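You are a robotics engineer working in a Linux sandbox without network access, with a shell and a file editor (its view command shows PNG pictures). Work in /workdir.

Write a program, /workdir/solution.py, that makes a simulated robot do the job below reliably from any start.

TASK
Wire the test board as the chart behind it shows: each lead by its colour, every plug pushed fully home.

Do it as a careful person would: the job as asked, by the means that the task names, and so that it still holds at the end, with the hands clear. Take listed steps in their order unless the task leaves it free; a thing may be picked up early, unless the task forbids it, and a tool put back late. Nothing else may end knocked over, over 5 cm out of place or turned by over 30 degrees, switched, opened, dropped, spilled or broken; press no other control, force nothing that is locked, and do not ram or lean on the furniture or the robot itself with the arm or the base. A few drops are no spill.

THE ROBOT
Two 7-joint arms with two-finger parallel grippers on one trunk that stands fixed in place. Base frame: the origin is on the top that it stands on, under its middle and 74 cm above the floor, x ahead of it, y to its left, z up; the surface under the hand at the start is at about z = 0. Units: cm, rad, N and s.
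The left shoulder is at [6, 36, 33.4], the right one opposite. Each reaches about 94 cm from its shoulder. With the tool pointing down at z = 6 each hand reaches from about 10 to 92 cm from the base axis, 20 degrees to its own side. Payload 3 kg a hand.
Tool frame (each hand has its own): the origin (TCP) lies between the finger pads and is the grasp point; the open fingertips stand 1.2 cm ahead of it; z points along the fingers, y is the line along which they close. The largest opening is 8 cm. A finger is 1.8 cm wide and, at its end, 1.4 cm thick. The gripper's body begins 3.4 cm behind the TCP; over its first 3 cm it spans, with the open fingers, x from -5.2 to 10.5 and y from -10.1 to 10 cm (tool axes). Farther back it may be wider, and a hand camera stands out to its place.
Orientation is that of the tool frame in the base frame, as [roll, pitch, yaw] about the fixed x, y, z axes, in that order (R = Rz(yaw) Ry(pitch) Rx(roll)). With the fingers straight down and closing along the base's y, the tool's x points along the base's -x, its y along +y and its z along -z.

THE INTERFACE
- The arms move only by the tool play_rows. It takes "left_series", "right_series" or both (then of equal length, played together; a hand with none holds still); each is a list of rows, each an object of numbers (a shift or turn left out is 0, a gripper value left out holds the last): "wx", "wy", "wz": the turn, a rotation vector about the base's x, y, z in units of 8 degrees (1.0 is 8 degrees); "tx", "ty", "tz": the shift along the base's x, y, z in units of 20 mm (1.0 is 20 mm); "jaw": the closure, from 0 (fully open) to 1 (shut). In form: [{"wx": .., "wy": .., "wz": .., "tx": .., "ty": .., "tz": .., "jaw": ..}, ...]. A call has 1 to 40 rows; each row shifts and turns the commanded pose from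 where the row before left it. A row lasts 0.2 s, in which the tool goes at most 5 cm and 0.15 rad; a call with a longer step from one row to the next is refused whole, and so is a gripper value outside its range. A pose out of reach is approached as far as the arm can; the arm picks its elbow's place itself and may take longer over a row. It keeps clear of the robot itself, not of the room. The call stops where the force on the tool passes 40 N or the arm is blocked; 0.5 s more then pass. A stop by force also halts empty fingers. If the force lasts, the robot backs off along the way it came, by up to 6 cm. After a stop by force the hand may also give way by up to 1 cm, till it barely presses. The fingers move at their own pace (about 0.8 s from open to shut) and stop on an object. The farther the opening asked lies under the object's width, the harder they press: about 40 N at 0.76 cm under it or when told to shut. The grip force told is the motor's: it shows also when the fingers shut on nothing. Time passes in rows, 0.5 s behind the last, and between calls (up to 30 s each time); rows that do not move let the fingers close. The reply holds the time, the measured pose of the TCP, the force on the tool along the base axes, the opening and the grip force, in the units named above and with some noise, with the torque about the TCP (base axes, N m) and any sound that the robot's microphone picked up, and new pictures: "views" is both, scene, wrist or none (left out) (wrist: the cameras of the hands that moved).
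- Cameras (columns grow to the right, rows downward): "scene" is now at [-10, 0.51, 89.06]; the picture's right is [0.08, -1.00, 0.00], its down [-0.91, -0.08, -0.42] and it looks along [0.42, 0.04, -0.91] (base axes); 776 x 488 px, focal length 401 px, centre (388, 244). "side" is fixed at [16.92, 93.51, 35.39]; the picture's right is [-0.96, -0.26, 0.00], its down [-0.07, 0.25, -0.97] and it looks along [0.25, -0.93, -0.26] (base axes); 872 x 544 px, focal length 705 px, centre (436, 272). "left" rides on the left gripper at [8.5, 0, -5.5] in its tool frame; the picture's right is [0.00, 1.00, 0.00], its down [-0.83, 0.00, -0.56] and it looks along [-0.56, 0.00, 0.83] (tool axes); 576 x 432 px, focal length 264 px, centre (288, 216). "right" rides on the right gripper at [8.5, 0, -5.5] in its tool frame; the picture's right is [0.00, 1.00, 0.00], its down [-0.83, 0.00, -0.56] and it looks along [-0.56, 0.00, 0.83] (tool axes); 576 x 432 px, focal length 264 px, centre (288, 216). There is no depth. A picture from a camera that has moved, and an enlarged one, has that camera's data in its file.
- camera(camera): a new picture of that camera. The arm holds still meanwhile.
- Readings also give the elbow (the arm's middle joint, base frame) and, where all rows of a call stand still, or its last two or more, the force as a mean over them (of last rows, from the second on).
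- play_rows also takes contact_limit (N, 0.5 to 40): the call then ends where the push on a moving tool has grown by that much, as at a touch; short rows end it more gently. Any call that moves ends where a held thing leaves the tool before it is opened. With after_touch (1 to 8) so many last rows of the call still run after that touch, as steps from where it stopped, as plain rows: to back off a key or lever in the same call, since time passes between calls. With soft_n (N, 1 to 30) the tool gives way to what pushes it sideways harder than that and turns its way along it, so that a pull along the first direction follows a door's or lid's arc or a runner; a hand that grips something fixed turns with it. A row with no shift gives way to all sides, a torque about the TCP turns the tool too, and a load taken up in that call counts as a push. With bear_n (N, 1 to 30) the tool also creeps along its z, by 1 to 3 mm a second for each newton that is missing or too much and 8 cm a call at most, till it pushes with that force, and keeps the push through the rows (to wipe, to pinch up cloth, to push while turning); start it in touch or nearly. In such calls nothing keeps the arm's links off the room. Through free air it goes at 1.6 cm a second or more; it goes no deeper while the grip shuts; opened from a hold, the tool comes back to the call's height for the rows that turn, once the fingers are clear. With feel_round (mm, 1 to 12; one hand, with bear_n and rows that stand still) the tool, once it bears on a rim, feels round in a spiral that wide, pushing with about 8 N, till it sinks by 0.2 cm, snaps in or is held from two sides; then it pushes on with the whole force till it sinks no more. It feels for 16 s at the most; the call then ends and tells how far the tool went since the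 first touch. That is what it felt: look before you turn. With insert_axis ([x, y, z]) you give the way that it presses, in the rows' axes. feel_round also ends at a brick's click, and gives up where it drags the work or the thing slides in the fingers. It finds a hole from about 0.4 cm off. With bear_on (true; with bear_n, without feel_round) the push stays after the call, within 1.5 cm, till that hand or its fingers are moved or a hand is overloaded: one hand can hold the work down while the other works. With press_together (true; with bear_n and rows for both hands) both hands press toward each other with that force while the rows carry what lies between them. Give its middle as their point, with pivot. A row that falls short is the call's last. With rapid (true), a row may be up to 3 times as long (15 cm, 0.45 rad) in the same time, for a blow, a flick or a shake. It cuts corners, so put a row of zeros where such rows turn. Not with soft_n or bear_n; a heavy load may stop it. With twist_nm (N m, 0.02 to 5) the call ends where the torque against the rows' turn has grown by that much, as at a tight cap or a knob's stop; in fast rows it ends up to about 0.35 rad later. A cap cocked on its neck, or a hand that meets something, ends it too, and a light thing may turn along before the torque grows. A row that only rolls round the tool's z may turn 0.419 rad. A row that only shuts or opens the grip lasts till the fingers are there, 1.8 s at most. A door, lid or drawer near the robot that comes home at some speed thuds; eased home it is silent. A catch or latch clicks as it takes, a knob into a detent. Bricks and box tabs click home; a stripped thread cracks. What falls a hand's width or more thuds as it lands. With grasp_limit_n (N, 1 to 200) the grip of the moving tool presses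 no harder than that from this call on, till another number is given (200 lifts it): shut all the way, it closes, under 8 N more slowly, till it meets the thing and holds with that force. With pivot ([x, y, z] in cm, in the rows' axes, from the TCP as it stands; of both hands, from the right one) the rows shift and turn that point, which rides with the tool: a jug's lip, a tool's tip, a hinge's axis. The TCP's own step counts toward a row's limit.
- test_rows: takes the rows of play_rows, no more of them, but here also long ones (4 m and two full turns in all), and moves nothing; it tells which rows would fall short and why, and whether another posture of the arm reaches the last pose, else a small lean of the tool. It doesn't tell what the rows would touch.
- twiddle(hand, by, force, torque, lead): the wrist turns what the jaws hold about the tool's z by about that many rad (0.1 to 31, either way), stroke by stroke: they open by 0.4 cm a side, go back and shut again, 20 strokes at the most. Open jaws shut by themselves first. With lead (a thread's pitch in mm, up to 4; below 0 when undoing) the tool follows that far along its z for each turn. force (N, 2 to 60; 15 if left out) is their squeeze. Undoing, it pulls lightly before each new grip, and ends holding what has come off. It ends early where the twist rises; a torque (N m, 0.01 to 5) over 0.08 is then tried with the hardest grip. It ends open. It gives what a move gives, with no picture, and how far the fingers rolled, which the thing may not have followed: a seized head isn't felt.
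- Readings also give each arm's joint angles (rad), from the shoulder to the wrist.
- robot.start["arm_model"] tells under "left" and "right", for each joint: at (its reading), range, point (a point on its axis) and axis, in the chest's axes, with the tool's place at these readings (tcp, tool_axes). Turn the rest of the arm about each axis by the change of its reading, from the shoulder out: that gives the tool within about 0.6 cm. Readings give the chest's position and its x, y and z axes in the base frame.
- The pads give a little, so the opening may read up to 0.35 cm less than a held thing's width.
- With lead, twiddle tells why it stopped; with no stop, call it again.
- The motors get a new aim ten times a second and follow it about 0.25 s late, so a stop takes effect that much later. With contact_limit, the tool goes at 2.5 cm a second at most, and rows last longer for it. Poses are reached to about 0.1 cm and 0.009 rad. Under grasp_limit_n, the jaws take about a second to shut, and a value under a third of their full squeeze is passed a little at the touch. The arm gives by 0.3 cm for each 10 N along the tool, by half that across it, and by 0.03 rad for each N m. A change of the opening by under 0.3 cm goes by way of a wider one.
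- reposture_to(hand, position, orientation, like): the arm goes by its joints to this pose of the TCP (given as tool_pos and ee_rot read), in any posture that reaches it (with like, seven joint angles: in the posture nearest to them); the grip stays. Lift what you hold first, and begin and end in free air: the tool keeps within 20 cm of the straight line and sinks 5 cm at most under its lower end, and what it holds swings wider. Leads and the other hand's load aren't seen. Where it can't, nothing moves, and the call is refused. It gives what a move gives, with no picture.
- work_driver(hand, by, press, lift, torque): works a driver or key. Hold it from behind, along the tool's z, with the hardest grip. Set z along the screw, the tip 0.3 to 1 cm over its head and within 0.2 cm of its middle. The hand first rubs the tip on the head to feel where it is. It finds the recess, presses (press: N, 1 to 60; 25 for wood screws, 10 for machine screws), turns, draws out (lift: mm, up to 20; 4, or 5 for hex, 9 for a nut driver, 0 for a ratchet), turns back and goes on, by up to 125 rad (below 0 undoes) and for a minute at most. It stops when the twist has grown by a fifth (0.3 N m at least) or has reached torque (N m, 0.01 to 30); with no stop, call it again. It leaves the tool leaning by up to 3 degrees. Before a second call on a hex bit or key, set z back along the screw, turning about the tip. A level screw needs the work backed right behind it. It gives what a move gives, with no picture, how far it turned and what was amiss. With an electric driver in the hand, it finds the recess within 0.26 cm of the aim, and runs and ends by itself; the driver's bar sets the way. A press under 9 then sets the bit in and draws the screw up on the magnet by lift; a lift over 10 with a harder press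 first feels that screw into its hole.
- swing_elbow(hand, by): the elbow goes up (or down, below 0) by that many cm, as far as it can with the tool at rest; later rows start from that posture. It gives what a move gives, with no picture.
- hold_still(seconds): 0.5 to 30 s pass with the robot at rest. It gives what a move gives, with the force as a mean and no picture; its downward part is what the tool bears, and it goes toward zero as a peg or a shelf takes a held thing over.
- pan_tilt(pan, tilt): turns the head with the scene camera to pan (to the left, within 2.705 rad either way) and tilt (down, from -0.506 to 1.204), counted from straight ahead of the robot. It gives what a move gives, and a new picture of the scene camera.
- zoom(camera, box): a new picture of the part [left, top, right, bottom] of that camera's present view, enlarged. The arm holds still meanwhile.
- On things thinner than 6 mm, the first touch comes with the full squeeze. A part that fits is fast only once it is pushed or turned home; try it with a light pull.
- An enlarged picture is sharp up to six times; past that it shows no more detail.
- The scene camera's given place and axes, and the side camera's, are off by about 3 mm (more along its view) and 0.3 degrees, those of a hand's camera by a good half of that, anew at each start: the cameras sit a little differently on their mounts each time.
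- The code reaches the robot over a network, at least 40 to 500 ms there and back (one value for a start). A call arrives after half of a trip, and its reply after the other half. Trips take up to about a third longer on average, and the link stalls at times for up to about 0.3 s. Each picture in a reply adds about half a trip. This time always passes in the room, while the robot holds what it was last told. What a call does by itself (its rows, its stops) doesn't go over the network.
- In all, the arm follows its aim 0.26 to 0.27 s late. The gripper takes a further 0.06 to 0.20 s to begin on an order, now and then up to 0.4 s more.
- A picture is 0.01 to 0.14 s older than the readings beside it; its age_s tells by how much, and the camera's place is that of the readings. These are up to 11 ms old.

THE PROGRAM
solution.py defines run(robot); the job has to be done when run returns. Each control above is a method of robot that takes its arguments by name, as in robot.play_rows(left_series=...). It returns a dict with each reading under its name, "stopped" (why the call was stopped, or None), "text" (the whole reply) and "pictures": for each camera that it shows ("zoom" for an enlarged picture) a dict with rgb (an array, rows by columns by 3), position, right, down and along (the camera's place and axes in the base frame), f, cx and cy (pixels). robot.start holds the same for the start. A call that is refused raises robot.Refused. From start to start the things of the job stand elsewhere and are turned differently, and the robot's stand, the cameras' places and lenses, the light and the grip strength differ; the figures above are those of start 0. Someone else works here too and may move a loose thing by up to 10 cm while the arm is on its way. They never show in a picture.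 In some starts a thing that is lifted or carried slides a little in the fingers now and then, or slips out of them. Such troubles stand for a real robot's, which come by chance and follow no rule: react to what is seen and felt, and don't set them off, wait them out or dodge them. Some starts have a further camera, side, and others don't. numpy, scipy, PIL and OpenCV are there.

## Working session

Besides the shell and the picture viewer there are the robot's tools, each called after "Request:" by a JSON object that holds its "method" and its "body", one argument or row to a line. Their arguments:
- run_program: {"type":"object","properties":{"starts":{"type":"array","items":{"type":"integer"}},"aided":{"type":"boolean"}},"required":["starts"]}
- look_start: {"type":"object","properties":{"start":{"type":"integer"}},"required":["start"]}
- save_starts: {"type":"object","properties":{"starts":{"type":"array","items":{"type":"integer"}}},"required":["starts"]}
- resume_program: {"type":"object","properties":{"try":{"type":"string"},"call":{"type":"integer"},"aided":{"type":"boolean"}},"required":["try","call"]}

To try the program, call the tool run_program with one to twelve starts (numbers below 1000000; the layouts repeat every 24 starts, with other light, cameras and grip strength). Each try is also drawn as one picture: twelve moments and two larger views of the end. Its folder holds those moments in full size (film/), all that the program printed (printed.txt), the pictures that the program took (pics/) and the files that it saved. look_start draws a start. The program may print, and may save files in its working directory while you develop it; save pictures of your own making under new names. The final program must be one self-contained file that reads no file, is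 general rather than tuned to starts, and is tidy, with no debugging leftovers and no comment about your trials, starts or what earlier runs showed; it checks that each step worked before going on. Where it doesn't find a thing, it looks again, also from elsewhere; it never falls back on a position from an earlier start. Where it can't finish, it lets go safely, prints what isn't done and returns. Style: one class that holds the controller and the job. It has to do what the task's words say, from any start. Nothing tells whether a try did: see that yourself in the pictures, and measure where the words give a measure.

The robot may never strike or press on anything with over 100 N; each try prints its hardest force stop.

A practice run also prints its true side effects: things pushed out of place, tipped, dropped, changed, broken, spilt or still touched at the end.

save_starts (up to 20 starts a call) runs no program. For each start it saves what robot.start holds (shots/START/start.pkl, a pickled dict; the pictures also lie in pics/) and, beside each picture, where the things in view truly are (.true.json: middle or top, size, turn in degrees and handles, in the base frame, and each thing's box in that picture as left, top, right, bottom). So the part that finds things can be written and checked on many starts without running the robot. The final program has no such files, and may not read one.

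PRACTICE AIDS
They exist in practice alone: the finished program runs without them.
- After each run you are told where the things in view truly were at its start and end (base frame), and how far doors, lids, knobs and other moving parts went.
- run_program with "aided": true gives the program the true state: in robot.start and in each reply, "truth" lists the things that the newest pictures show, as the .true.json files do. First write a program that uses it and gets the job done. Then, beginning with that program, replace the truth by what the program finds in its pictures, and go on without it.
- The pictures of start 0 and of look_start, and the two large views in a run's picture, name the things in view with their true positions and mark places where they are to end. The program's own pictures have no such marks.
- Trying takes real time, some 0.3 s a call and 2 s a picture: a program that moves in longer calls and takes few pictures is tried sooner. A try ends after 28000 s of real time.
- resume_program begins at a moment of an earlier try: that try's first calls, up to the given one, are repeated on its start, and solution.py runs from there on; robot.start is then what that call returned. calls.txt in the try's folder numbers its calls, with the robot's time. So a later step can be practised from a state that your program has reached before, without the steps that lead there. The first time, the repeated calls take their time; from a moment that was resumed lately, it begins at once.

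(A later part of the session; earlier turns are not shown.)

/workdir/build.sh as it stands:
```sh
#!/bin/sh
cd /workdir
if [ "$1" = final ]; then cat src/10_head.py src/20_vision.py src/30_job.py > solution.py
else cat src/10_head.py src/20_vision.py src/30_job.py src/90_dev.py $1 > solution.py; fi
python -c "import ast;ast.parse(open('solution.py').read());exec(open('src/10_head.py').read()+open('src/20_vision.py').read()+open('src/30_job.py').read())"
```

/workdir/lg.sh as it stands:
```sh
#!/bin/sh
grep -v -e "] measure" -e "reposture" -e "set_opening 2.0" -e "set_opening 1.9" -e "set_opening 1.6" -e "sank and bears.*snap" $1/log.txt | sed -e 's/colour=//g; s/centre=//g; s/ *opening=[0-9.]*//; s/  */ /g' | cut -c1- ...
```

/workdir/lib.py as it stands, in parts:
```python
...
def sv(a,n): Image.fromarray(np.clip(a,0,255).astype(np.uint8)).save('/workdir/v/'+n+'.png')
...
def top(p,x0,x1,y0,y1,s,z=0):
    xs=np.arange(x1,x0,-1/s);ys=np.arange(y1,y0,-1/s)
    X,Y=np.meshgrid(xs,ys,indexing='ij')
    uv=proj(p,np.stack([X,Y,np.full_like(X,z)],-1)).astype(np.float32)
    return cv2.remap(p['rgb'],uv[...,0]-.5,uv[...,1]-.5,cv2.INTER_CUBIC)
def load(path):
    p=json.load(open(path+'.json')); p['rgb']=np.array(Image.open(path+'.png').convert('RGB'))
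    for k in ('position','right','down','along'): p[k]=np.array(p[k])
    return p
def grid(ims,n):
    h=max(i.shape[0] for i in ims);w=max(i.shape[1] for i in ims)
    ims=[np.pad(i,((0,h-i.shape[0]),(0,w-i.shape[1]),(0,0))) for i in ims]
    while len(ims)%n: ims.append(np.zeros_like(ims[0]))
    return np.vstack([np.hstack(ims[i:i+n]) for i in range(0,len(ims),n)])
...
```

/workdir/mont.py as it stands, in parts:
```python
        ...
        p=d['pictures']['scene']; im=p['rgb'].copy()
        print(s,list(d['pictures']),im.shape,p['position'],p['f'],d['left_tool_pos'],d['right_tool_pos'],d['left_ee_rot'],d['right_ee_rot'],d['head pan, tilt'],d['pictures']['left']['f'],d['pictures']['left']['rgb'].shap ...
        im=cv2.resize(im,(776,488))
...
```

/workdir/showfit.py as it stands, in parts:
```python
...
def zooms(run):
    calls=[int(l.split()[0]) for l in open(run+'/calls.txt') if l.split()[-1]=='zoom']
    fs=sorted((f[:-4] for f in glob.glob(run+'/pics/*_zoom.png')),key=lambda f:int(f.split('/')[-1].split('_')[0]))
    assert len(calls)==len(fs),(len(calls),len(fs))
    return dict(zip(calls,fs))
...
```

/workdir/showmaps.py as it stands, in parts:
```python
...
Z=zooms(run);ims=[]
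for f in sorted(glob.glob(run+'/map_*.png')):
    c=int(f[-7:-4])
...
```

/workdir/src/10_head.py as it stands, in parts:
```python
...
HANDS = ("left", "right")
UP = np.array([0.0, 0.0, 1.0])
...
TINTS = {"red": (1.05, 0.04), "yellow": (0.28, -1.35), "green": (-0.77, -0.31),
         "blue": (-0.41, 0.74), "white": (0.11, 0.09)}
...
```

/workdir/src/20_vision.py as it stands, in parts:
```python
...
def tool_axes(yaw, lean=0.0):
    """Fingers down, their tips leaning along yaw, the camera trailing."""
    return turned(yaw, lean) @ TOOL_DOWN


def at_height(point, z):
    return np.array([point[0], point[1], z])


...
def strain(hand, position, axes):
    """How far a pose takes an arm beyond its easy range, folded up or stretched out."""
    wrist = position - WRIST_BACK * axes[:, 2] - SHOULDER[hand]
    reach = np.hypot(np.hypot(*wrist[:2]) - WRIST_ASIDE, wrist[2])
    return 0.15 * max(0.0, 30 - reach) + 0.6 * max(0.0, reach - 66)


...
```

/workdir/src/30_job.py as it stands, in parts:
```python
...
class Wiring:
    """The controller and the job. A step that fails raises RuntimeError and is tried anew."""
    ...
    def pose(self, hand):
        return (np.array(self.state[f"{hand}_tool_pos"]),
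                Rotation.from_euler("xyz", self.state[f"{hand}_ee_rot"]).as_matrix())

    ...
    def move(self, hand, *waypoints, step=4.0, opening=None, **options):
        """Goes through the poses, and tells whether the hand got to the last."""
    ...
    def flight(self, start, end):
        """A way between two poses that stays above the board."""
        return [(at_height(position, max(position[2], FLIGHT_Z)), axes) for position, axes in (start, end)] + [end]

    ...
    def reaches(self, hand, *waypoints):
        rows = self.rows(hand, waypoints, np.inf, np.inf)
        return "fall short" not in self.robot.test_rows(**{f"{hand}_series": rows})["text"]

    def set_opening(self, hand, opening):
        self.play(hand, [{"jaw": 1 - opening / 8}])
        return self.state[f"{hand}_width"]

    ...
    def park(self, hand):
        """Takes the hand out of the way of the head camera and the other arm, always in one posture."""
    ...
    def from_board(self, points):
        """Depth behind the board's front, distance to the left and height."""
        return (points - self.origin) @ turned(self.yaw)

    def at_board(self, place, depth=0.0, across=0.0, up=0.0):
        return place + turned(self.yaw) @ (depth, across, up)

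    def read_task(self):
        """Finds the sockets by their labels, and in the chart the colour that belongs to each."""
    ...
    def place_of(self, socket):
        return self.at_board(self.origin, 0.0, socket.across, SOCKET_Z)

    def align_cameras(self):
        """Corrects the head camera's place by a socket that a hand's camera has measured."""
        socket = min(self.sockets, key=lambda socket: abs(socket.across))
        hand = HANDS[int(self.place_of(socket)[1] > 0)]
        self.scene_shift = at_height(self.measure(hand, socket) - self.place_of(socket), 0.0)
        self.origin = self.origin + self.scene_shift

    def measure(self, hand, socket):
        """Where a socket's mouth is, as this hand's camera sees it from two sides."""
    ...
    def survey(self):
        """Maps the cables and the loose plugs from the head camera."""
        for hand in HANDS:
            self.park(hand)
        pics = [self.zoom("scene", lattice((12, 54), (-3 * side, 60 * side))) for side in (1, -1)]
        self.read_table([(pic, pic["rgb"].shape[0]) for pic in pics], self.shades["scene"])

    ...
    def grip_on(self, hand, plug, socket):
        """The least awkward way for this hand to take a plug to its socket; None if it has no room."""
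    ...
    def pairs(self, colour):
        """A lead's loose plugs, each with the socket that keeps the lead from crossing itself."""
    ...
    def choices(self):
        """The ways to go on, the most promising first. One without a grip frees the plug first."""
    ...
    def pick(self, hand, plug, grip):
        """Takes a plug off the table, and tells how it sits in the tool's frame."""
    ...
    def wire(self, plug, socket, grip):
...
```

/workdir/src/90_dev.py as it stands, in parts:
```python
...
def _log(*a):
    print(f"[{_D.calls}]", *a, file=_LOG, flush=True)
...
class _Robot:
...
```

View /workdir/v/a.png

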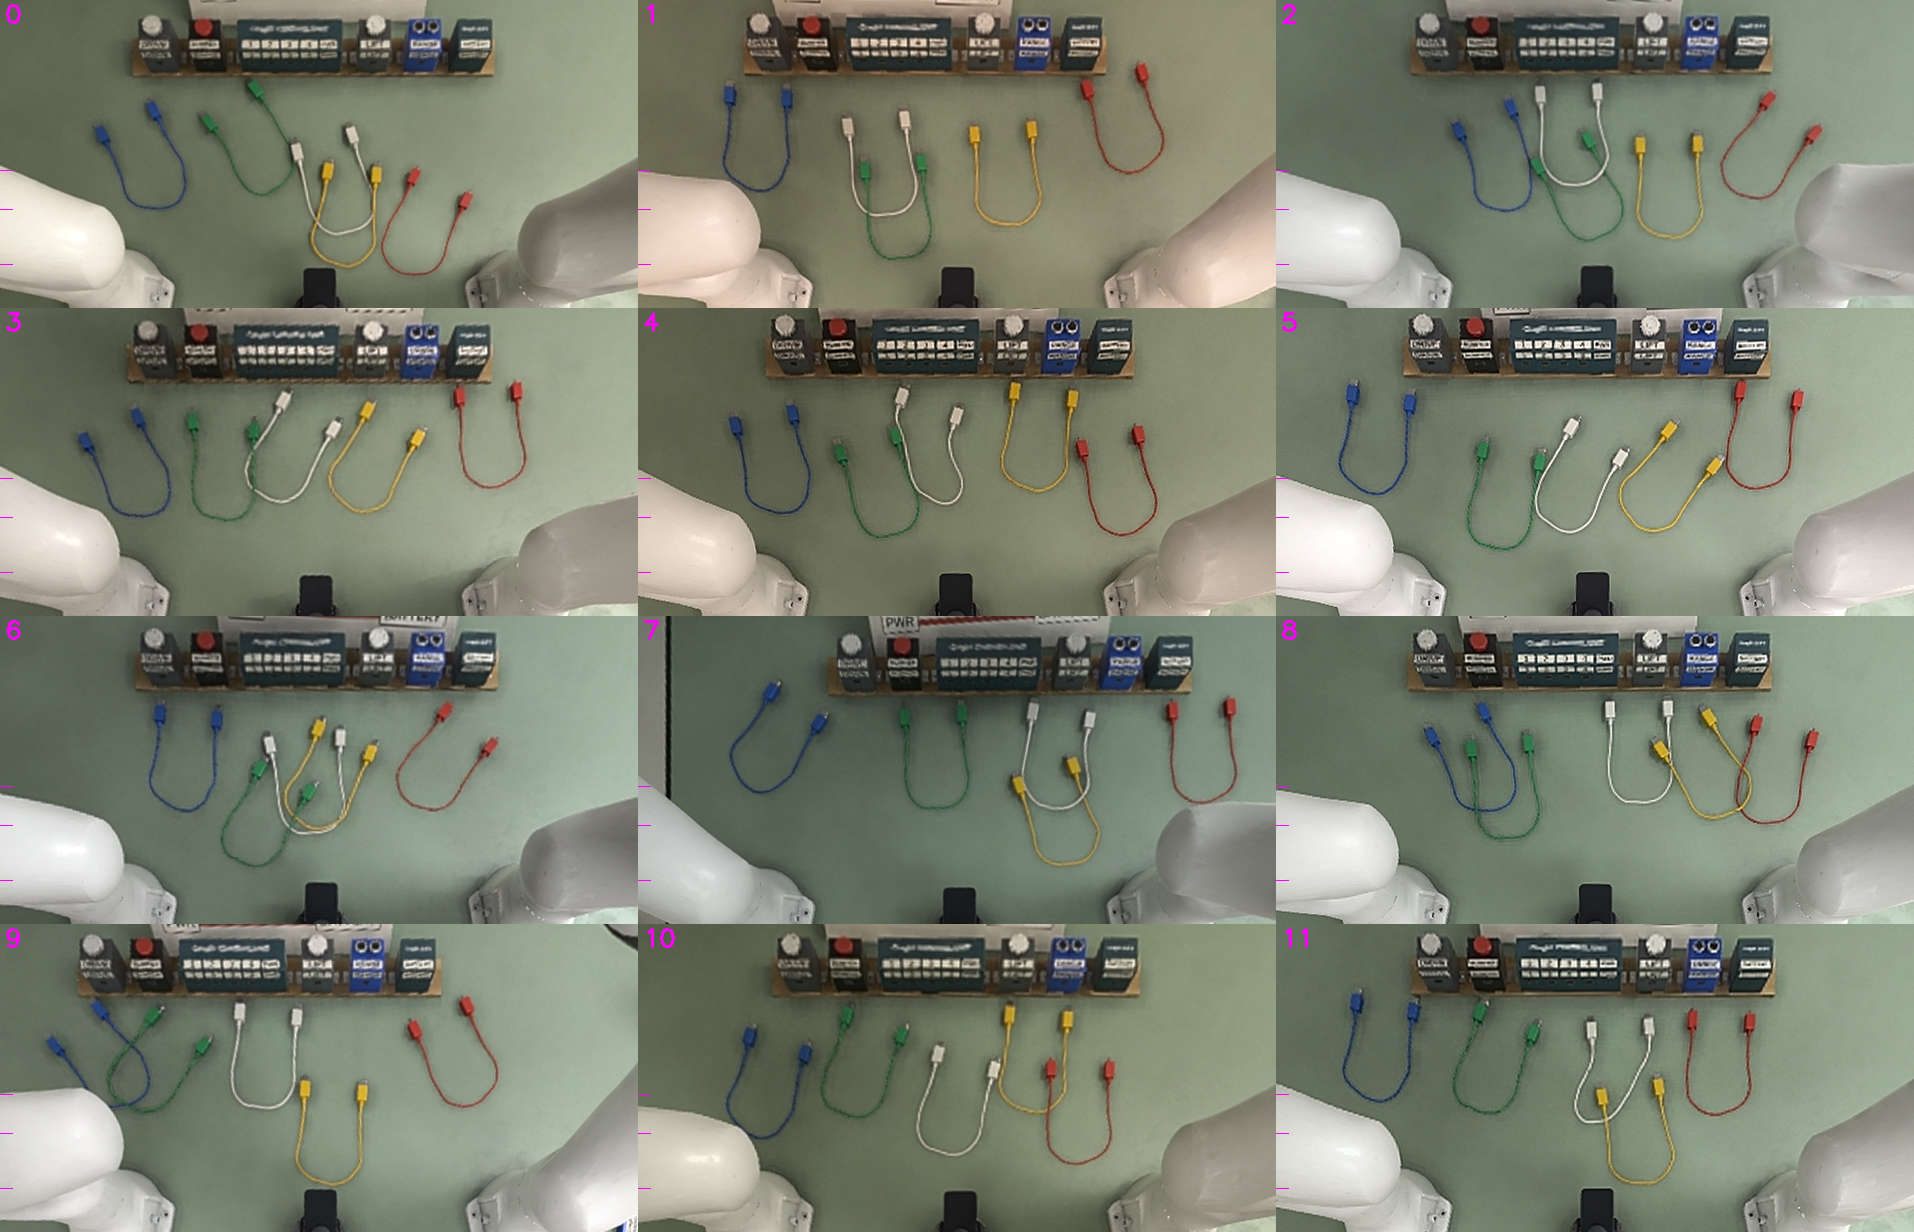

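View /workdir/v/b.png

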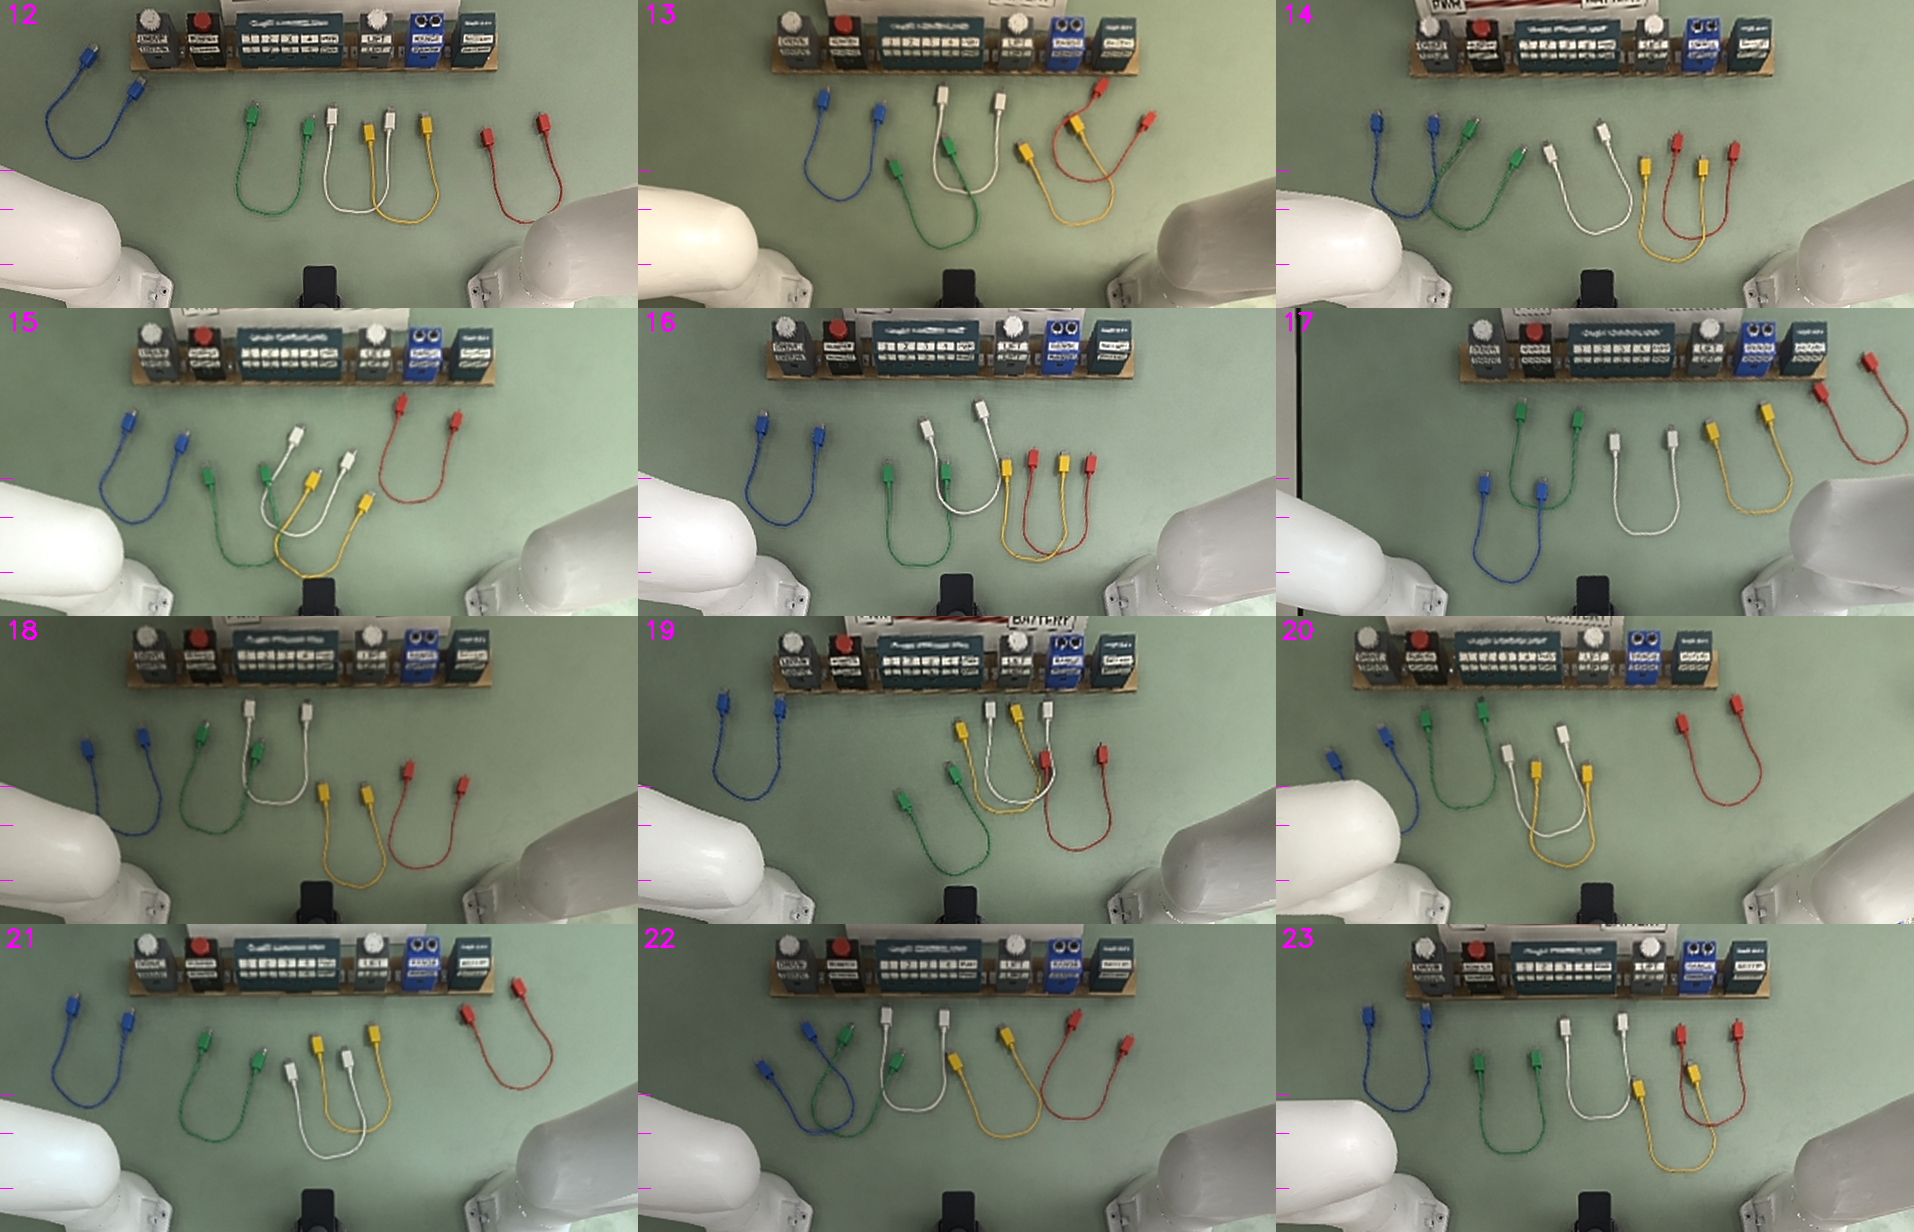

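```bash
cd /workdir && python - <<'E'
import pickle,json,numpy as np
T={}
for i in range(24):
    s=pickle.load(open(f'shots/{i}/start.pkl','rb'))
    T[i]=s['left_tool_pos']+s['right_tool_pos']
    d=json.load(open(f'shots/{i}/pics/000_scene.true.json')); d=d if isinstance(d,list) else d['things']
    P=sorted([(t['name'][0],t['centre'][0],t['centre'][1],(t['yaw']+90+180)%360-180) for t in d if 'plug' in t['name']],key=lambda p:('bgwyr'.index(p[0]),-p[2]))
    if i in (1,2,3,4,6,8,12,13,16,19,22): print(i,' '.join(f"{c}({x:.0f},{y:.0f},{a:.0f})" for c,x,y,a in P))
open('ids.py','w').write('IDS='+repr(T)+'\n')
E
cat > exp_base.py <<'E'

def which(robot):
    p=np.array(robot.start['left_tool_pos']+robot.start['right_tool_pos'])
    return min(IDS,key=lambda i:np.linalg.norm(p-IDS[i]))
def x_shift(self, plug, spot, yaw, z=3.5):
    sock = min(self.sockets, key=lambda s: abs(self.place_of(s)[1]-spot[1]))
    opts=[]
    for hand in HANDS:
        g=self.grip_on(hand, plug, sock)
        if g:
            end=(at_height(spot,g.position[2]), tool_axes(yaw,g.lean))
            g.cost+=strain(hand,*end)
            opts.append((g.cost,hand,g,end))
    for _,hand,g,end in sorted(opts,key=lambda o:o[0]):
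        if self.reaches(hand,*self.flight(self.pose(hand),(g.position,g.axes)),(at_height(g.position,z),g.axes),(at_height(end[0],z),end[1]),end): break
    else:
        _log('no way'); return
    _log('shift',hand,plug.colour,plug.centre,spot)
    self.measure(hand, min(self.sockets, key=lambda s: abs(self.place_of(s)[1]+(10 if hand=='left' else -10)))) if not any(hand in s.seen for s in self.sockets) else None
    self.pick(hand,plug,g)
    p,a=self.pose(hand)
    ok=self.move(hand,(at_height(p,z),a),(at_height(end[0],z),end[1]),step=1.0,contact_limit=3.0)
    p,a=self.pose(hand)
    self.move(hand,(at_height(p,end[0][2]+0.1),a),step=0.5,contact_limit=3.0)
    self.set_opening(hand,2.6)
    self.move(hand,(at_height(p,8),a),step=1.0,contact_limit=3.0)
def x_find(self,c,side):
    colour=[k for k in TINTS if k[0]==c][0]
    P=self.pairs(colour)
    return P[0] if side=='L' else P[-1]
def run(robot):
    i=which(robot)
    w = Wiring(_Robot(robot))
    for hand in HANDS: w.park(hand)
    w.read_task(); w.align_cameras()
    for act in SCRIPT[i]+[None]:
        w.survey(); w.choices()
        if not act: break
        _log('ACT',act)
        try:
            if act[0]=='s':
                plug,_=x_find(w,*act[1])
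                x_shift(w,plug,np.array([act[2],act[3],0.]),np.radians(act[4]),*act[5:])
            else:
                plug,socket=x_find(w,*act[1])
                ch=[c for c in w.choices() if c.grip and np.allclose(c.plug.centre,plug.centre)]
                c=next(filter(w.feasible,ch))
                w.wire(c.plug,c.socket,c.grip)
        except (RuntimeError,StopIteration,IndexError) as e:
            _log('FAIL',repr(e))
E
```

```text
1 b(41,42,-3) b(40,31,-3) g(27,17,6) g(28,7,6) w(35,20,7) w(36,10,7) y(34,-3,5) y(34,-13,5) r(42,-24,17) r(45,-34,17)
2 b(34,25,23) b(38,16,23) g(28,11,27) g(32,2,27) w(41,10,3) w(41,-0,3) y(31,-8,1) y(32,-18,1) r(40,-31,-37) r(33,-40,-37)
3 b(34,42,25) b(38,32,25) g(37,22,4) g(36,11,-4) w(41,6,-30) w(36,-3,-30) y(39,-9,-29) y(34,-18,-29) r(42,-26,6) r(43,-36,6)
4 b(36,39,12) b(38,29,12) g(31,21,17) g(34,11,17) w(41,10,-20) w(38,-0,-20) y(42,-11,-8) y(41,-21,-8) r(32,-23,14) r(34,-33,14)
6 b(40,30,-6) b(39,19,-6) g(30,11,-30) g(26,2,-31) w(34,10,12) w(36,-3,-3) y(37,1,-22) y(33,-9,-25) r(40,-22,-38) r(34,-30,-38)
8 b(36,30,25) b(41,20,25) g(34,22,7) g(35,12,6) w(41,-3,1) w(41,-13,3) y(34,-12,34) y(40,-20,33) r(38,-29,-15) r(36,-39,-15)
12 b(47,42,-35) b(41,33,-35) g(36,12,-12) g(34,2,-12) w(36,-2,-4) w(36,-13,-4) y(33,-9,8) y(35,-19,7) r(32,-30,14) r(35,-40,14)
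13 b(40,25,-13) b(38,15,-13) g(28,12,23) g(32,2,22) w(41,3,-6) w(40,-7,-6) y(31,-12,29) y(36,-21,29) r(42,-25,-35) r(36,-34,-35)
16 b(36,35,-12) b(34,25,-12) g(28,12,2) g(28,2,2) w(35,5,19) w(39,-4,19) y(28,-9,2) y(29,-19,-3) r(30,-14,-5) r(29,-24,-7)
19 b(43,43,-6) b(42,33,-6) g(25,10,28) g(30,1,28) w(41,-5,0) w(41,-16,0) y(38,-0,17) y(41,-10,17) r(32,-15,5) r(33,-26,5)
22 b(32,35,36) b(38,27,31) g(38,20,-26) g(33,11,-28) w(41,13,-4) w(40,3,-3) y(33,1,26) y(37,-9,26) r(40,-21,-26) r(36,-30,-26)
```

```bash
cd /workdir && cat ids.py exp_base.py > exp1.py && cat >> exp1.py <<'E'
SCRIPT={3:[('s','yR',23,-21,0),('s','yL',23,-12,0),('w','wR'),('w','wL'),('w','yL'),('w','yR')],
 12:[('s','yR',24,-22,-20),('s','yL',24,-14,-20),('w','wR'),('w','wL'),('w','yL'),('w','yR')],
 4:[('s','rR',36,-42,0),('s','rL',36,-34,0),('s','yL',24,-11,0,6.0),('s','yR',24,-20,0,6.0),('w','wR'),('w','wL')],
 22:[('s','wL',38,-3,0),('s','bL',34,44,20),('s','bR',36,35,0),('w','gL'),('w','gR')],
 13:[('s','yR',23,-21,0),('s','gR',25,8,0),('s','yL',23,-13,0),('w','wR'),('w','wL')],
 5:[('w','wR'),('w','wL'),('w','yL'),('w','yR')],
 2:[('w','wR'),('w','wL'),('w','yL'),('w','yR')]}
_cw=Wiring.carry_way
def cw(self,start,end):
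    d=self.from_board(start[0])[0]
    if which(self.robot) in (2,5) and d<-8 and self.from_board(start[0])[1]<0 and sum(bool(s.wired_by) for s in self.sockets)==2:
        f=self.at_board(start[0],-6.5-d,0,0.8)
        return [(start[0]+0.8*UP,start[1]),(f,end[1]),(at_height(f,7.5),end[1]),(at_height(end[0],7.0),end[1]),end]
    return _cw(self,start,end)
Wiring.carry_way=cw
E
./build.sh exp1.py
```

```text
(no output)
```

Request:
{"method": "run_program", "body": {
  "starts": [3,12,4,22,13,5,2],
  "aided": true
}}

```text
start 3: the program ran to its end; ended at 265 s after 118 calls; force stops 0; side effects: none; picture: runs/013_start3/film.png
truly, at the start (base frame, cm): green lead middle [25.8, 17.0, 0.4]; green plug middle [37.4, 22.2, 0.8], turned -86.0 degrees; green plug middle [35.6, 11.1, 0.9], turned -94.0 degrees; yellow lead middle [27.5, -8.8, 0.3]; yellow plug middle [39.4, -9.4, 0.8], turned -119.0 degrees; yellow plug middle [34.3, -18.5, 0.8], turned -119.0 degrees; blue lead middle [26.3, 32.4, 0.3]; blue plug middle [33.8, 41.6, 0.8], turned -65.0 degrees; blue plug middle [38.2, 32.2, 0.8], turned -65.0 degrees; white lead middle [29.3, 6.6, 0.3]; white plug middle [41.2, 5.8, 0.8], turned -120.0 degrees; white plug middle [36.0, -3.2, 0.8], turned -120.0 degrees; red lead middle [31.9, -32.3, 0.3]; red plug middle [41.8, -26.1, 0.8], turned -84.0 degrees; red plug middle [42.9, -36.5, 0.8], turned -84.0 degrees; wiring chart middle [63.0, 2.1, 13.3], turned -90.0 degrees
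truly, at the end (base frame, cm): green lead middle [25.7, 16.8, 0.3]; green plug middle [37.4, 22.2, 0.8], turned -86.0 degrees; green plug middle [35.3, 10.4, 0.8], turned -93.0 degrees; yellow lead middle [33.8, -0.5, 2.0]; yellow plug middle [43.8, 8.3, 4.0], turned -90.0 degrees; yellow plug middle [43.7, -9.5, 4.1], turned -90.0 degrees; blue lead middle [26.3, 32.4, 0.3]; blue plug middle [33.8, 41.6, 0.8], turned -65.0 degrees; blue plug middle [38.2, 32.2, 0.8], turned -65.0 degrees; white lead middle [34.0, -8.2, 1.9]; white plug middle [43.7, 1.7, 4.0], turned -89.0 degrees; white plug middle [43.7, -18.0, 4.1], turned -91.0 degrees; red lead middle [31.9, -32.3, 0.3]; red plug middle [41.8, -26.1, 0.8], turned -84.0 degrees; red plug middle [42.9, -36.5, 0.8], turned -84.0 degrees

start 12: the program ran to its end; ended at 285 s after 119 calls; force stops 0; side effects: none; picture: runs/013_start12/film.png
truly, at the start (base frame, cm): green lead middle [25.0, 9.2, 0.3]; green plug middle [36.5, 12.1, 0.8], turned -102.0 degrees; green plug middle [34.4, 1.9, 0.8], turned -102.0 degrees; yellow lead middle [23.4, -15.4, 0.4]; yellow plug middle [33.4, -8.8, 0.8], turned -82.0 degrees; yellow plug middle [34.7, -19.2, 0.8], turned -83.0 degrees; blue lead middle [35.4, 43.4, 0.3]; blue plug middle [47.1, 41.6, 0.8], turned -125.0 degrees; blue plug middle [41.2, 33.1, 0.8], turned -125.0 degrees; white lead middle [25.3, -6.6, 0.3]; white plug middle [36.3, -2.2, 0.8], turned -94.0 degrees; white plug middle [35.5, -12.6, 0.8], turned -94.0 degrees; red lead middle [23.6, -37.8, 0.3]; red plug middle [32.5, -30.2, 0.8], turned -76.0 degrees; red plug middle [35.1, -40.3, 0.8], turned -76.0 degrees; wiring chart middle [63.1, -3.5, 13.3],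 turned -88.0 degrees
truly, at the end (base frame, cm): green lead middle [25.0, 9.2, 0.3]; green plug middle [36.5, 12.1, 0.8], turned -102.0 degrees; green plug middle [34.4, 1.9, 0.8], turned -102.0 degrees; yellow lead middle [33.7, -0.5, 2.1]; yellow plug middle [43.7, 8.3, 4.0], turned -90.0 degrees; yellow plug middle [43.8, -9.5, 4.0], turned -90.0 degrees; blue lead middle [35.4, 43.4, 0.3]; blue plug middle [47.1, 41.6, 0.8], turned -125.0 degrees; blue plug middle [41.2, 33.1, 0.8], turned -125.0 degrees; white lead middle [34.1, -8.2, 1.9]; white plug middle [43.7, 1.7, 4.1], turned -90.0 degrees; white plug middle [43.7, -18.0, 4.0], turned -90.0 degrees; red lead middle [23.6, -37.8, 0.3]; red plug middle [32.5, -30.2, 0.8], turned -76.0 degrees; red plug middle [35.1, -40.3, 0.8], turned -76.0 degrees

start 4: the program ran to its end; ended at 280 s after 111 calls; force stops 0; side effects: none; picture: runs/013_start4/film.png
truly, at the start (base frame, cm): green lead middle [22.3, 12.6, 0.3]; green plug middle [31.0, 20.7, 0.8], turned -73.0 degrees; green plug middle [34.0, 10.7, 0.8], turned -73.0 degrees; yellow lead middle [30.7, -14.3, 0.3]; yellow plug middle [42.0, -10.6, 0.8], turned -98.0 degrees; yellow plug middle [40.6, -20.9, 0.8], turned -98.0 degrees; blue lead middle [26.5, 32.1, 0.3]; blue plug middle [35.9, 39.4, 0.8], turned -78.0 degrees; blue plug middle [38.1, 29.2, 0.8], turned -78.0 degrees; white lead middle [29.0, 4.5, 0.3]; white plug middle [41.0, 9.6, 0.8], turned -110.0 degrees; white plug middle [37.6, -0.2, 0.8], turned -110.0 degrees; red lead middle [22.8, -30.3, 0.3]; red plug middle [31.7, -22.7, 0.8], turned -76.0 degrees; red plug middle [34.2, -32.8, 0.8], turned -76.0 degrees; wiring chart middle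 [63.0, 2.9, 13.3], turned -91.0 degrees
truly, at the end (base frame, cm): green lead middle [22.3, 12.6, 0.3]; green plug middle [31.0, 20.7, 0.8], turned -73.0 degrees; green plug middle [34.0, 10.7, 0.8], turned -73.0 degrees; yellow lead middle [14.5, -16.0, 0.3]; yellow plug middle [25.5, -10.0, 0.8], turned -79.0 degrees; yellow plug middle [24.8, -20.1, 0.8], turned -86.0 degrees; blue lead middle [26.5, 32.1, 0.3]; blue plug middle [35.9, 39.4, 0.8], turned -78.0 degrees; blue plug middle [38.1, 29.2, 0.8], turned -78.0 degrees; white lead middle [34.5, -10.2, 2.2]; white plug middle [43.7, 1.7, 4.1], turned -90.0 degrees; white plug middle [43.7, -18.0, 4.1], turned -91.0 degrees; red lead middle [25.8, -37.3, 0.3]; red plug middle [36.7, -34.1, 0.8], turned -95.0 degrees; red plug middle [35.9, -42.0, 0.8], turned -93.0 degrees
truly, parts that move: white spares box right lid wing turns from 90 (shut) to 0 (open) degrees: 0 at the start, 0 to 0 on the way, 0 at the end

start 22: the program ran to its end; ended at 187 s after 85 calls; force stops 0; side effects: none; picture: runs/013_start22/film.png
truly, at the start (base frame, cm): green lead middle [25.7, 20.6, 0.4]; green plug middle [37.5, 20.4, 0.8], turned -116.0 degrees; green plug middle [32.9, 11.1, 0.8], turned -118.0 degrees; yellow lead middle [25.4, -8.7, 0.3]; yellow plug middle [32.8, 0.7, 0.8], turned -64.0 degrees; yellow plug middle [37.3, -8.7, 0.8], turned -64.0 degrees; blue lead middle [26.2, 25.0, 0.4]; blue plug middle [31.5, 35.1, 0.8], turned -54.0 degrees; blue plug middle [38.4, 27.1, 0.8], turned -59.0 degrees; white lead middle [30.1, 8.3, 0.3]; white plug middle [41.0, 13.0, 0.8], turned -94.0 degrees; white plug middle [40.5, 2.6, 0.8], turned -93.0 degrees; red lead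 middle [28.5, -21.1, 0.3]; red plug middle [40.2, -21.0, 0.8], turned -116.0 degrees; red plug middle [35.8, -30.3, 0.8], turned -116.0 degrees; wiring chart middle [64.1, -0.9, 13.3], turned -89.0 degrees
truly, at the end (base frame, cm): green lead middle [33.7, 20.1, 2.0]; green plug middle [43.7, 28.0, 4.0], turned -90.0 degrees; green plug middle [43.7, 11.6, 4.1], turned -90.0 degrees; yellow lead middle [25.4, -8.7, 0.3]; yellow plug middle [32.7, 0.7, 0.8], turned -64.0 degrees; yellow plug middle [37.3, -8.7, 0.8], turned -64.0 degrees; blue lead middle [27.2, 27.8, 0.5]; blue plug middle [31.3, 35.4, 0.8], turned -65.0 degrees; blue plug middle [36.9, 35.5, 0.8], turned -46.0 degrees; white lead middle [31.2, 4.2, 0.4]; white plug middle [38.9, -2.8, 0.8], turned -138.0 degrees; white plug middle [40.5, 2.6, 0.8], turned -91.0 degrees; red lead middle [28.5, -21.1, 0.3]; red plug middle [40.2, -21.0, 0.8], turned -116.0 degrees; red plug middle [35.8, -30.3, 0.8], turned -116.0 degrees

start 13: the program ran to its end; ended at 212 s after 96 calls; force stops 0; side effects: none; picture: runs/013_start13/film.png
truly, at the start (base frame, cm): green lead middle [19.6, 2.7, 0.4]; green plug middle [27.5, 11.6, 0.8], turned -67.0 degrees; green plug middle [31.5, 2.0, 0.8], turned -68.0 degrees; yellow lead middle [23.8, -21.5, 0.3]; yellow plug middle [30.6, -11.7, 0.8], turned -61.0 degrees; yellow plug middle [35.7, -20.8, 0.8], turned -61.0 degrees; blue lead middle [28.3, 22.1, 0.3]; blue plug middle [39.9, 24.7, 0.8], turned -103.0 degrees; blue plug middle [37.5, 14.6, 0.8], turned -103.0 degrees; white lead middle [29.5, -0.9, 0.3]; white plug middle [40.7, 3.3, 0.8], turned -96.0 degrees; white plug middle [39.6, -7.1, 0.8], turned -96.0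 degrees; red lead middle [31.3, -23.1, 0.7]; red plug middle [42.3, -25.2, 0.8], turned -125.0 degrees; red plug middle [36.4, -33.8, 0.8], turned -125.0 degrees; wiring chart middle [63.0, 2.5, 13.3], turned -92.0 degrees
truly, at the end (base frame, cm): green lead middle [15.9, 10.7, 0.3]; green plug middle [27.3, 11.8, 0.8], turned -99.0 degrees; green plug middle [25.5, 8.0, 0.8], turned -83.0 degrees; yellow lead middle [13.0, -16.5, 0.3]; yellow plug middle [23.7, -12.9, 0.8], turned -94.0 degrees; yellow plug middle [23.8, -21.0, 0.8], turned -91.0 degrees; blue lead middle [28.3, 22.1, 0.3]; blue plug middle [39.9, 24.7, 0.8], turned -103.0 degrees; blue plug middle [37.5, 14.6, 0.8], turned -103.0 degrees; white lead middle [34.0, -8.0, 2.0]; white plug middle [43.7, 1.7, 4.1], turned -90.0 degrees; white plug middle [43.7, -17.9, 4.1], turned -92.0 degrees; red lead middle [26.3, -22.8, 0.9]; red plug middle [36.9, -22.6, 0.8], turned -113.0 degrees; red plug middle [34.0, -32.3, 0.8], turned -115.0 degrees

start 5: the program ran to its end; ended at 206 s after 92 calls; force stops 0; side effects: none; picture: runs/013_start5/film.png
truly, at the start (base frame, cm): green lead middle [19.9, 16.8, 0.3]; green plug middle [31.4, 19.7, 0.8], turned -102.0 degrees; green plug middle [29.2, 9.5, 0.8], turned -102.0 degrees; yellow lead middle [23.4, -11.1, 0.3]; yellow plug middle [35.0, -13.7, 0.8], turned -129.0 degrees; yellow plug middle [28.5, -21.9, 0.8], turned -129.0 degrees; blue lead middle [30.1, 39.7, 0.3]; blue plug middle [41.4, 43.1, 0.8], turned -99.0 degrees; blue plug middle [39.8, 32.8, 0.8], turned -99.0 degrees; white lead middle [23.4, 4.6, 0.3]; white plug middle [35.5, 3.8, 0.8], turned -122.0 degrees; white plug middle [30.0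, -5.0, 0.8], turned -122.0 degrees; red lead middle [30.9, -30.1, 0.3]; red plug middle [42.1, -26.6, 0.8], turned -99.0 degrees; red plug middle [40.5, -36.8, 0.8], turned -99.0 degrees; wiring chart middle [61.9, -1.4, 13.3], turned -88.0 degrees
truly, at the end (base frame, cm): green lead middle [19.9, 16.8, 0.3]; green plug middle [31.4, 19.7, 0.8], turned -102.0 degrees; green plug middle [29.2, 9.5, 0.8], turned -102.0 degrees; yellow lead middle [34.2, -2.6, 2.3]; yellow plug middle [43.7, 8.3, 4.0], turned -90.0 degrees; yellow plug middle [43.7, -9.5, 4.1], turned -90.0 degrees; blue lead middle [30.1, 39.7, 0.3]; blue plug middle [41.4, 43.1, 0.8], turned -99.0 degrees; blue plug middle [39.8, 32.8, 0.8], turned -99.0 degrees; white lead middle [34.1, -7.2, 2.0]; white plug middle [43.7, 1.7, 4.0], turned -90.0 degrees; white plug middle [43.7, -18.0, 4.0], turned -91.0 degrees; red lead middle [30.9, -30.1, 0.3]; red plug middle [42.1, -26.6, 0.8], turned -99.0 degrees; red plug middle [40.5, -36.8, 0.8], turned -99.0 degrees

start 2: the program ran to its end; ended at 209 s after 91 calls; force stops 0; side effects: none; picture: runs/013_start2/film.png
truly, at the start (base frame, cm): green lead middle [20.6, 1.3, 0.3]; green plug middle [27.7, 10.8, 0.8], turned -63.0 degrees; green plug middle [32.5, 1.6, 0.8], turned -63.0 degrees; yellow lead middle [20.8, -13.3, 0.3]; yellow plug middle [31.4, -7.9, 0.8], turned -89.0 degrees; yellow plug middle [31.6, -18.3, 0.8], turned -89.0 degrees; blue lead middle [26.1, 17.1, 0.3]; blue plug middle [34.3, 25.2, 0.8], turned -67.0 degrees; blue plug middle [38.4, 15.6, 0.8], turned -67.0 degrees; white lead middle [30.4, 4.3, 0.4]; white plug middle [40.7, 10.3, 0.8], turned -87.0 degrees; white plug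 middle [41.2, -0.1, 0.8], turned -87.0 degrees; red lead middle [28.0, -29.1, 0.3]; red plug middle [39.5, -31.2, 0.8], turned -127.0 degrees; red plug middle [33.3, -39.5, 0.8], turned -127.0 degrees; wiring chart middle [63.7, 5.6, 13.3], turned -91.0 degrees
truly, at the end (base frame, cm): green lead middle [20.7, 1.2, 0.3]; green plug middle [27.7, 10.8, 0.8], turned -63.0 degrees; green plug middle [32.7, 1.3, 0.8], turned -60.0 degrees; yellow lead middle [33.9, -2.3, 2.5]; yellow plug middle [43.7, 8.3, 4.0], turned -90.0 degrees; yellow plug middle [43.8, -9.5, 4.0], turned -90.0 degrees; blue lead middle [26.1, 17.1, 0.3]; blue plug middle [34.3, 25.2, 0.8], turned -67.0 degrees; blue plug middle [38.4, 15.6, 0.8], turned -67.0 degrees; white lead middle [34.8, -5.5, 2.7]; white plug middle [43.7, 1.7, 4.0], turned -90.0 degrees; white plug middle [43.7, -17.9, 4.0], turned -91.0 degrees; red lead middle [28.0, -29.1, 0.3]; red plug middle [39.5, -31.2, 0.8], turned -127.0 degrees; red plug middle [33.3, -39.5, 0.8], turned -127.0 degrees
```

```bash
cd /workdir && cat > mont.py <<'E'
# one row per run: python mont.py scale run...
from showfit import *
s=float(sys.argv[1]); n=int(sys.argv[2]); ims=[]
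for run in sys.argv[3:]:
    Z=zooms(run);row=[]
    for f in sorted(glob.glob(run+'/map_*.png')):
        c=int(f[-7:-4]); ks=[k for k in Z if k<=c][-2:]
        a,b=load(Z[ks[0]]),load(Z[ks[1]])
        if abs(a['position'][2]-b['position'][2])>1 or a['position'][2]<60: continue
        im=np.hstack([top(a,8,50,0,48,s,.7),top(b,8,50,-44,0,s,.7)])
        cv2.putText(im,run.split('start')[1]+':'+str(c),(3,im.shape[0]-6),0,.6,(255,0,255),2);row.append(im)
    while len(row)%n: row.append(np.zeros_like(row[0]))
    ims+=row
sv(grid(ims,n),'a')
E
python mont.py 5.2 4 runs/013_start{3,12,4,13}; cp v/a.png v/b.png; python mont.py 5.2 4 runs/013_start{22,5,2}; for i in 3 12 4 22 13 5 2; do echo == $i; ./lg.sh runs/013_start$i 150 | grep -v -e "fit .*0\.[6-9][0-9] err" -e "] plugs" -e "> wire" -e "set_opening 2.[56]" -e "] shift"; done
```

```text
== 3
[15] ACT ('s', 'yR', 23, -21, 0)
[32] ACT ('s', 'yL', 23, -12, 0)
[45] ACT ('w', 'wR')
[64] ACT ('w', 'wL')
[76] fit [ 0.63 0.07 -0.02 -0.02] 0.57 err [-0.4 0.09 0.39] tilt 90 rise -1.2
[83] ACT ('w', 'yL')
[102] ACT ('w', 'yR')
== 12
[15] ACT ('s', 'yR', 24, -22, -20)
[32] ACT ('s', 'yL', 24, -14, -20)
[40] play_rows left [24.05, -13.99, 1.77] [0.4, 0.2, 1.2] 1.65 the force on the tool changed by as much as was asked; the c 
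[45] ACT ('w', 'wR')
[64] ACT ('w', 'wL')
[84] ACT ('w', 'yL')
[103] ACT ('w', 'yR')
== 4
[15] ACT ('s', 'rR', 36, -42, 0)
[29] ACT ('s', 'rL', 36, -34, 0)
[46] ACT ('s', 'yL', 24, -11, 0, 6.0)
[60] ACT ('s', 'yR', 24, -20, 0, 6.0)
[73] ACT ('w', 'wR')
[92] ACT ('w', 'wL')
== 22
[15] ACT ('s', 'wL', 38, -3, 0)
[28] ACT ('s', 'bL', 34, 44, 20)
[29] left hand would fall short: row 2, 3, 4, 5, 6 (row 2: the arm would meet the robot's body; short by 10.9 cm and 0.175 rad; another posture of the
[30] right hand would fall short: row 5, 6 (row 5: the arm is stretched; short by 1.9 cm and 0.052 rad; no clear posture reaches the last pose from he
[30] no way
[32] ACT ('s', 'bR', 36, 35, 0)
[46] ACT ('w', 'gL')
[65] ACT ('w', 'gR')
== 13
[15] ACT ('s', 'yR', 23, -21, 0)
[25] set_opening 1.58
[32] ACT ('s', 'gR', 25, 8, 0)
[45] ACT ('s', 'yL', 23, -13, 0)
[58] ACT ('w', 'wR')
[77] ACT ('w', 'wL')
== 5
[15] ACT ('w', 'wR')
[34] ACT ('w', 'wL')
[54] ACT ('w', 'yL')
[73] ACT ('w', 'yR')
== 2
[15] ACT ('w', 'wR')
[34] ACT ('w', 'wL')
[53] ACT ('w', 'yL')
[63] set_opening 1.59
[72] ACT ('w', 'yR')
```

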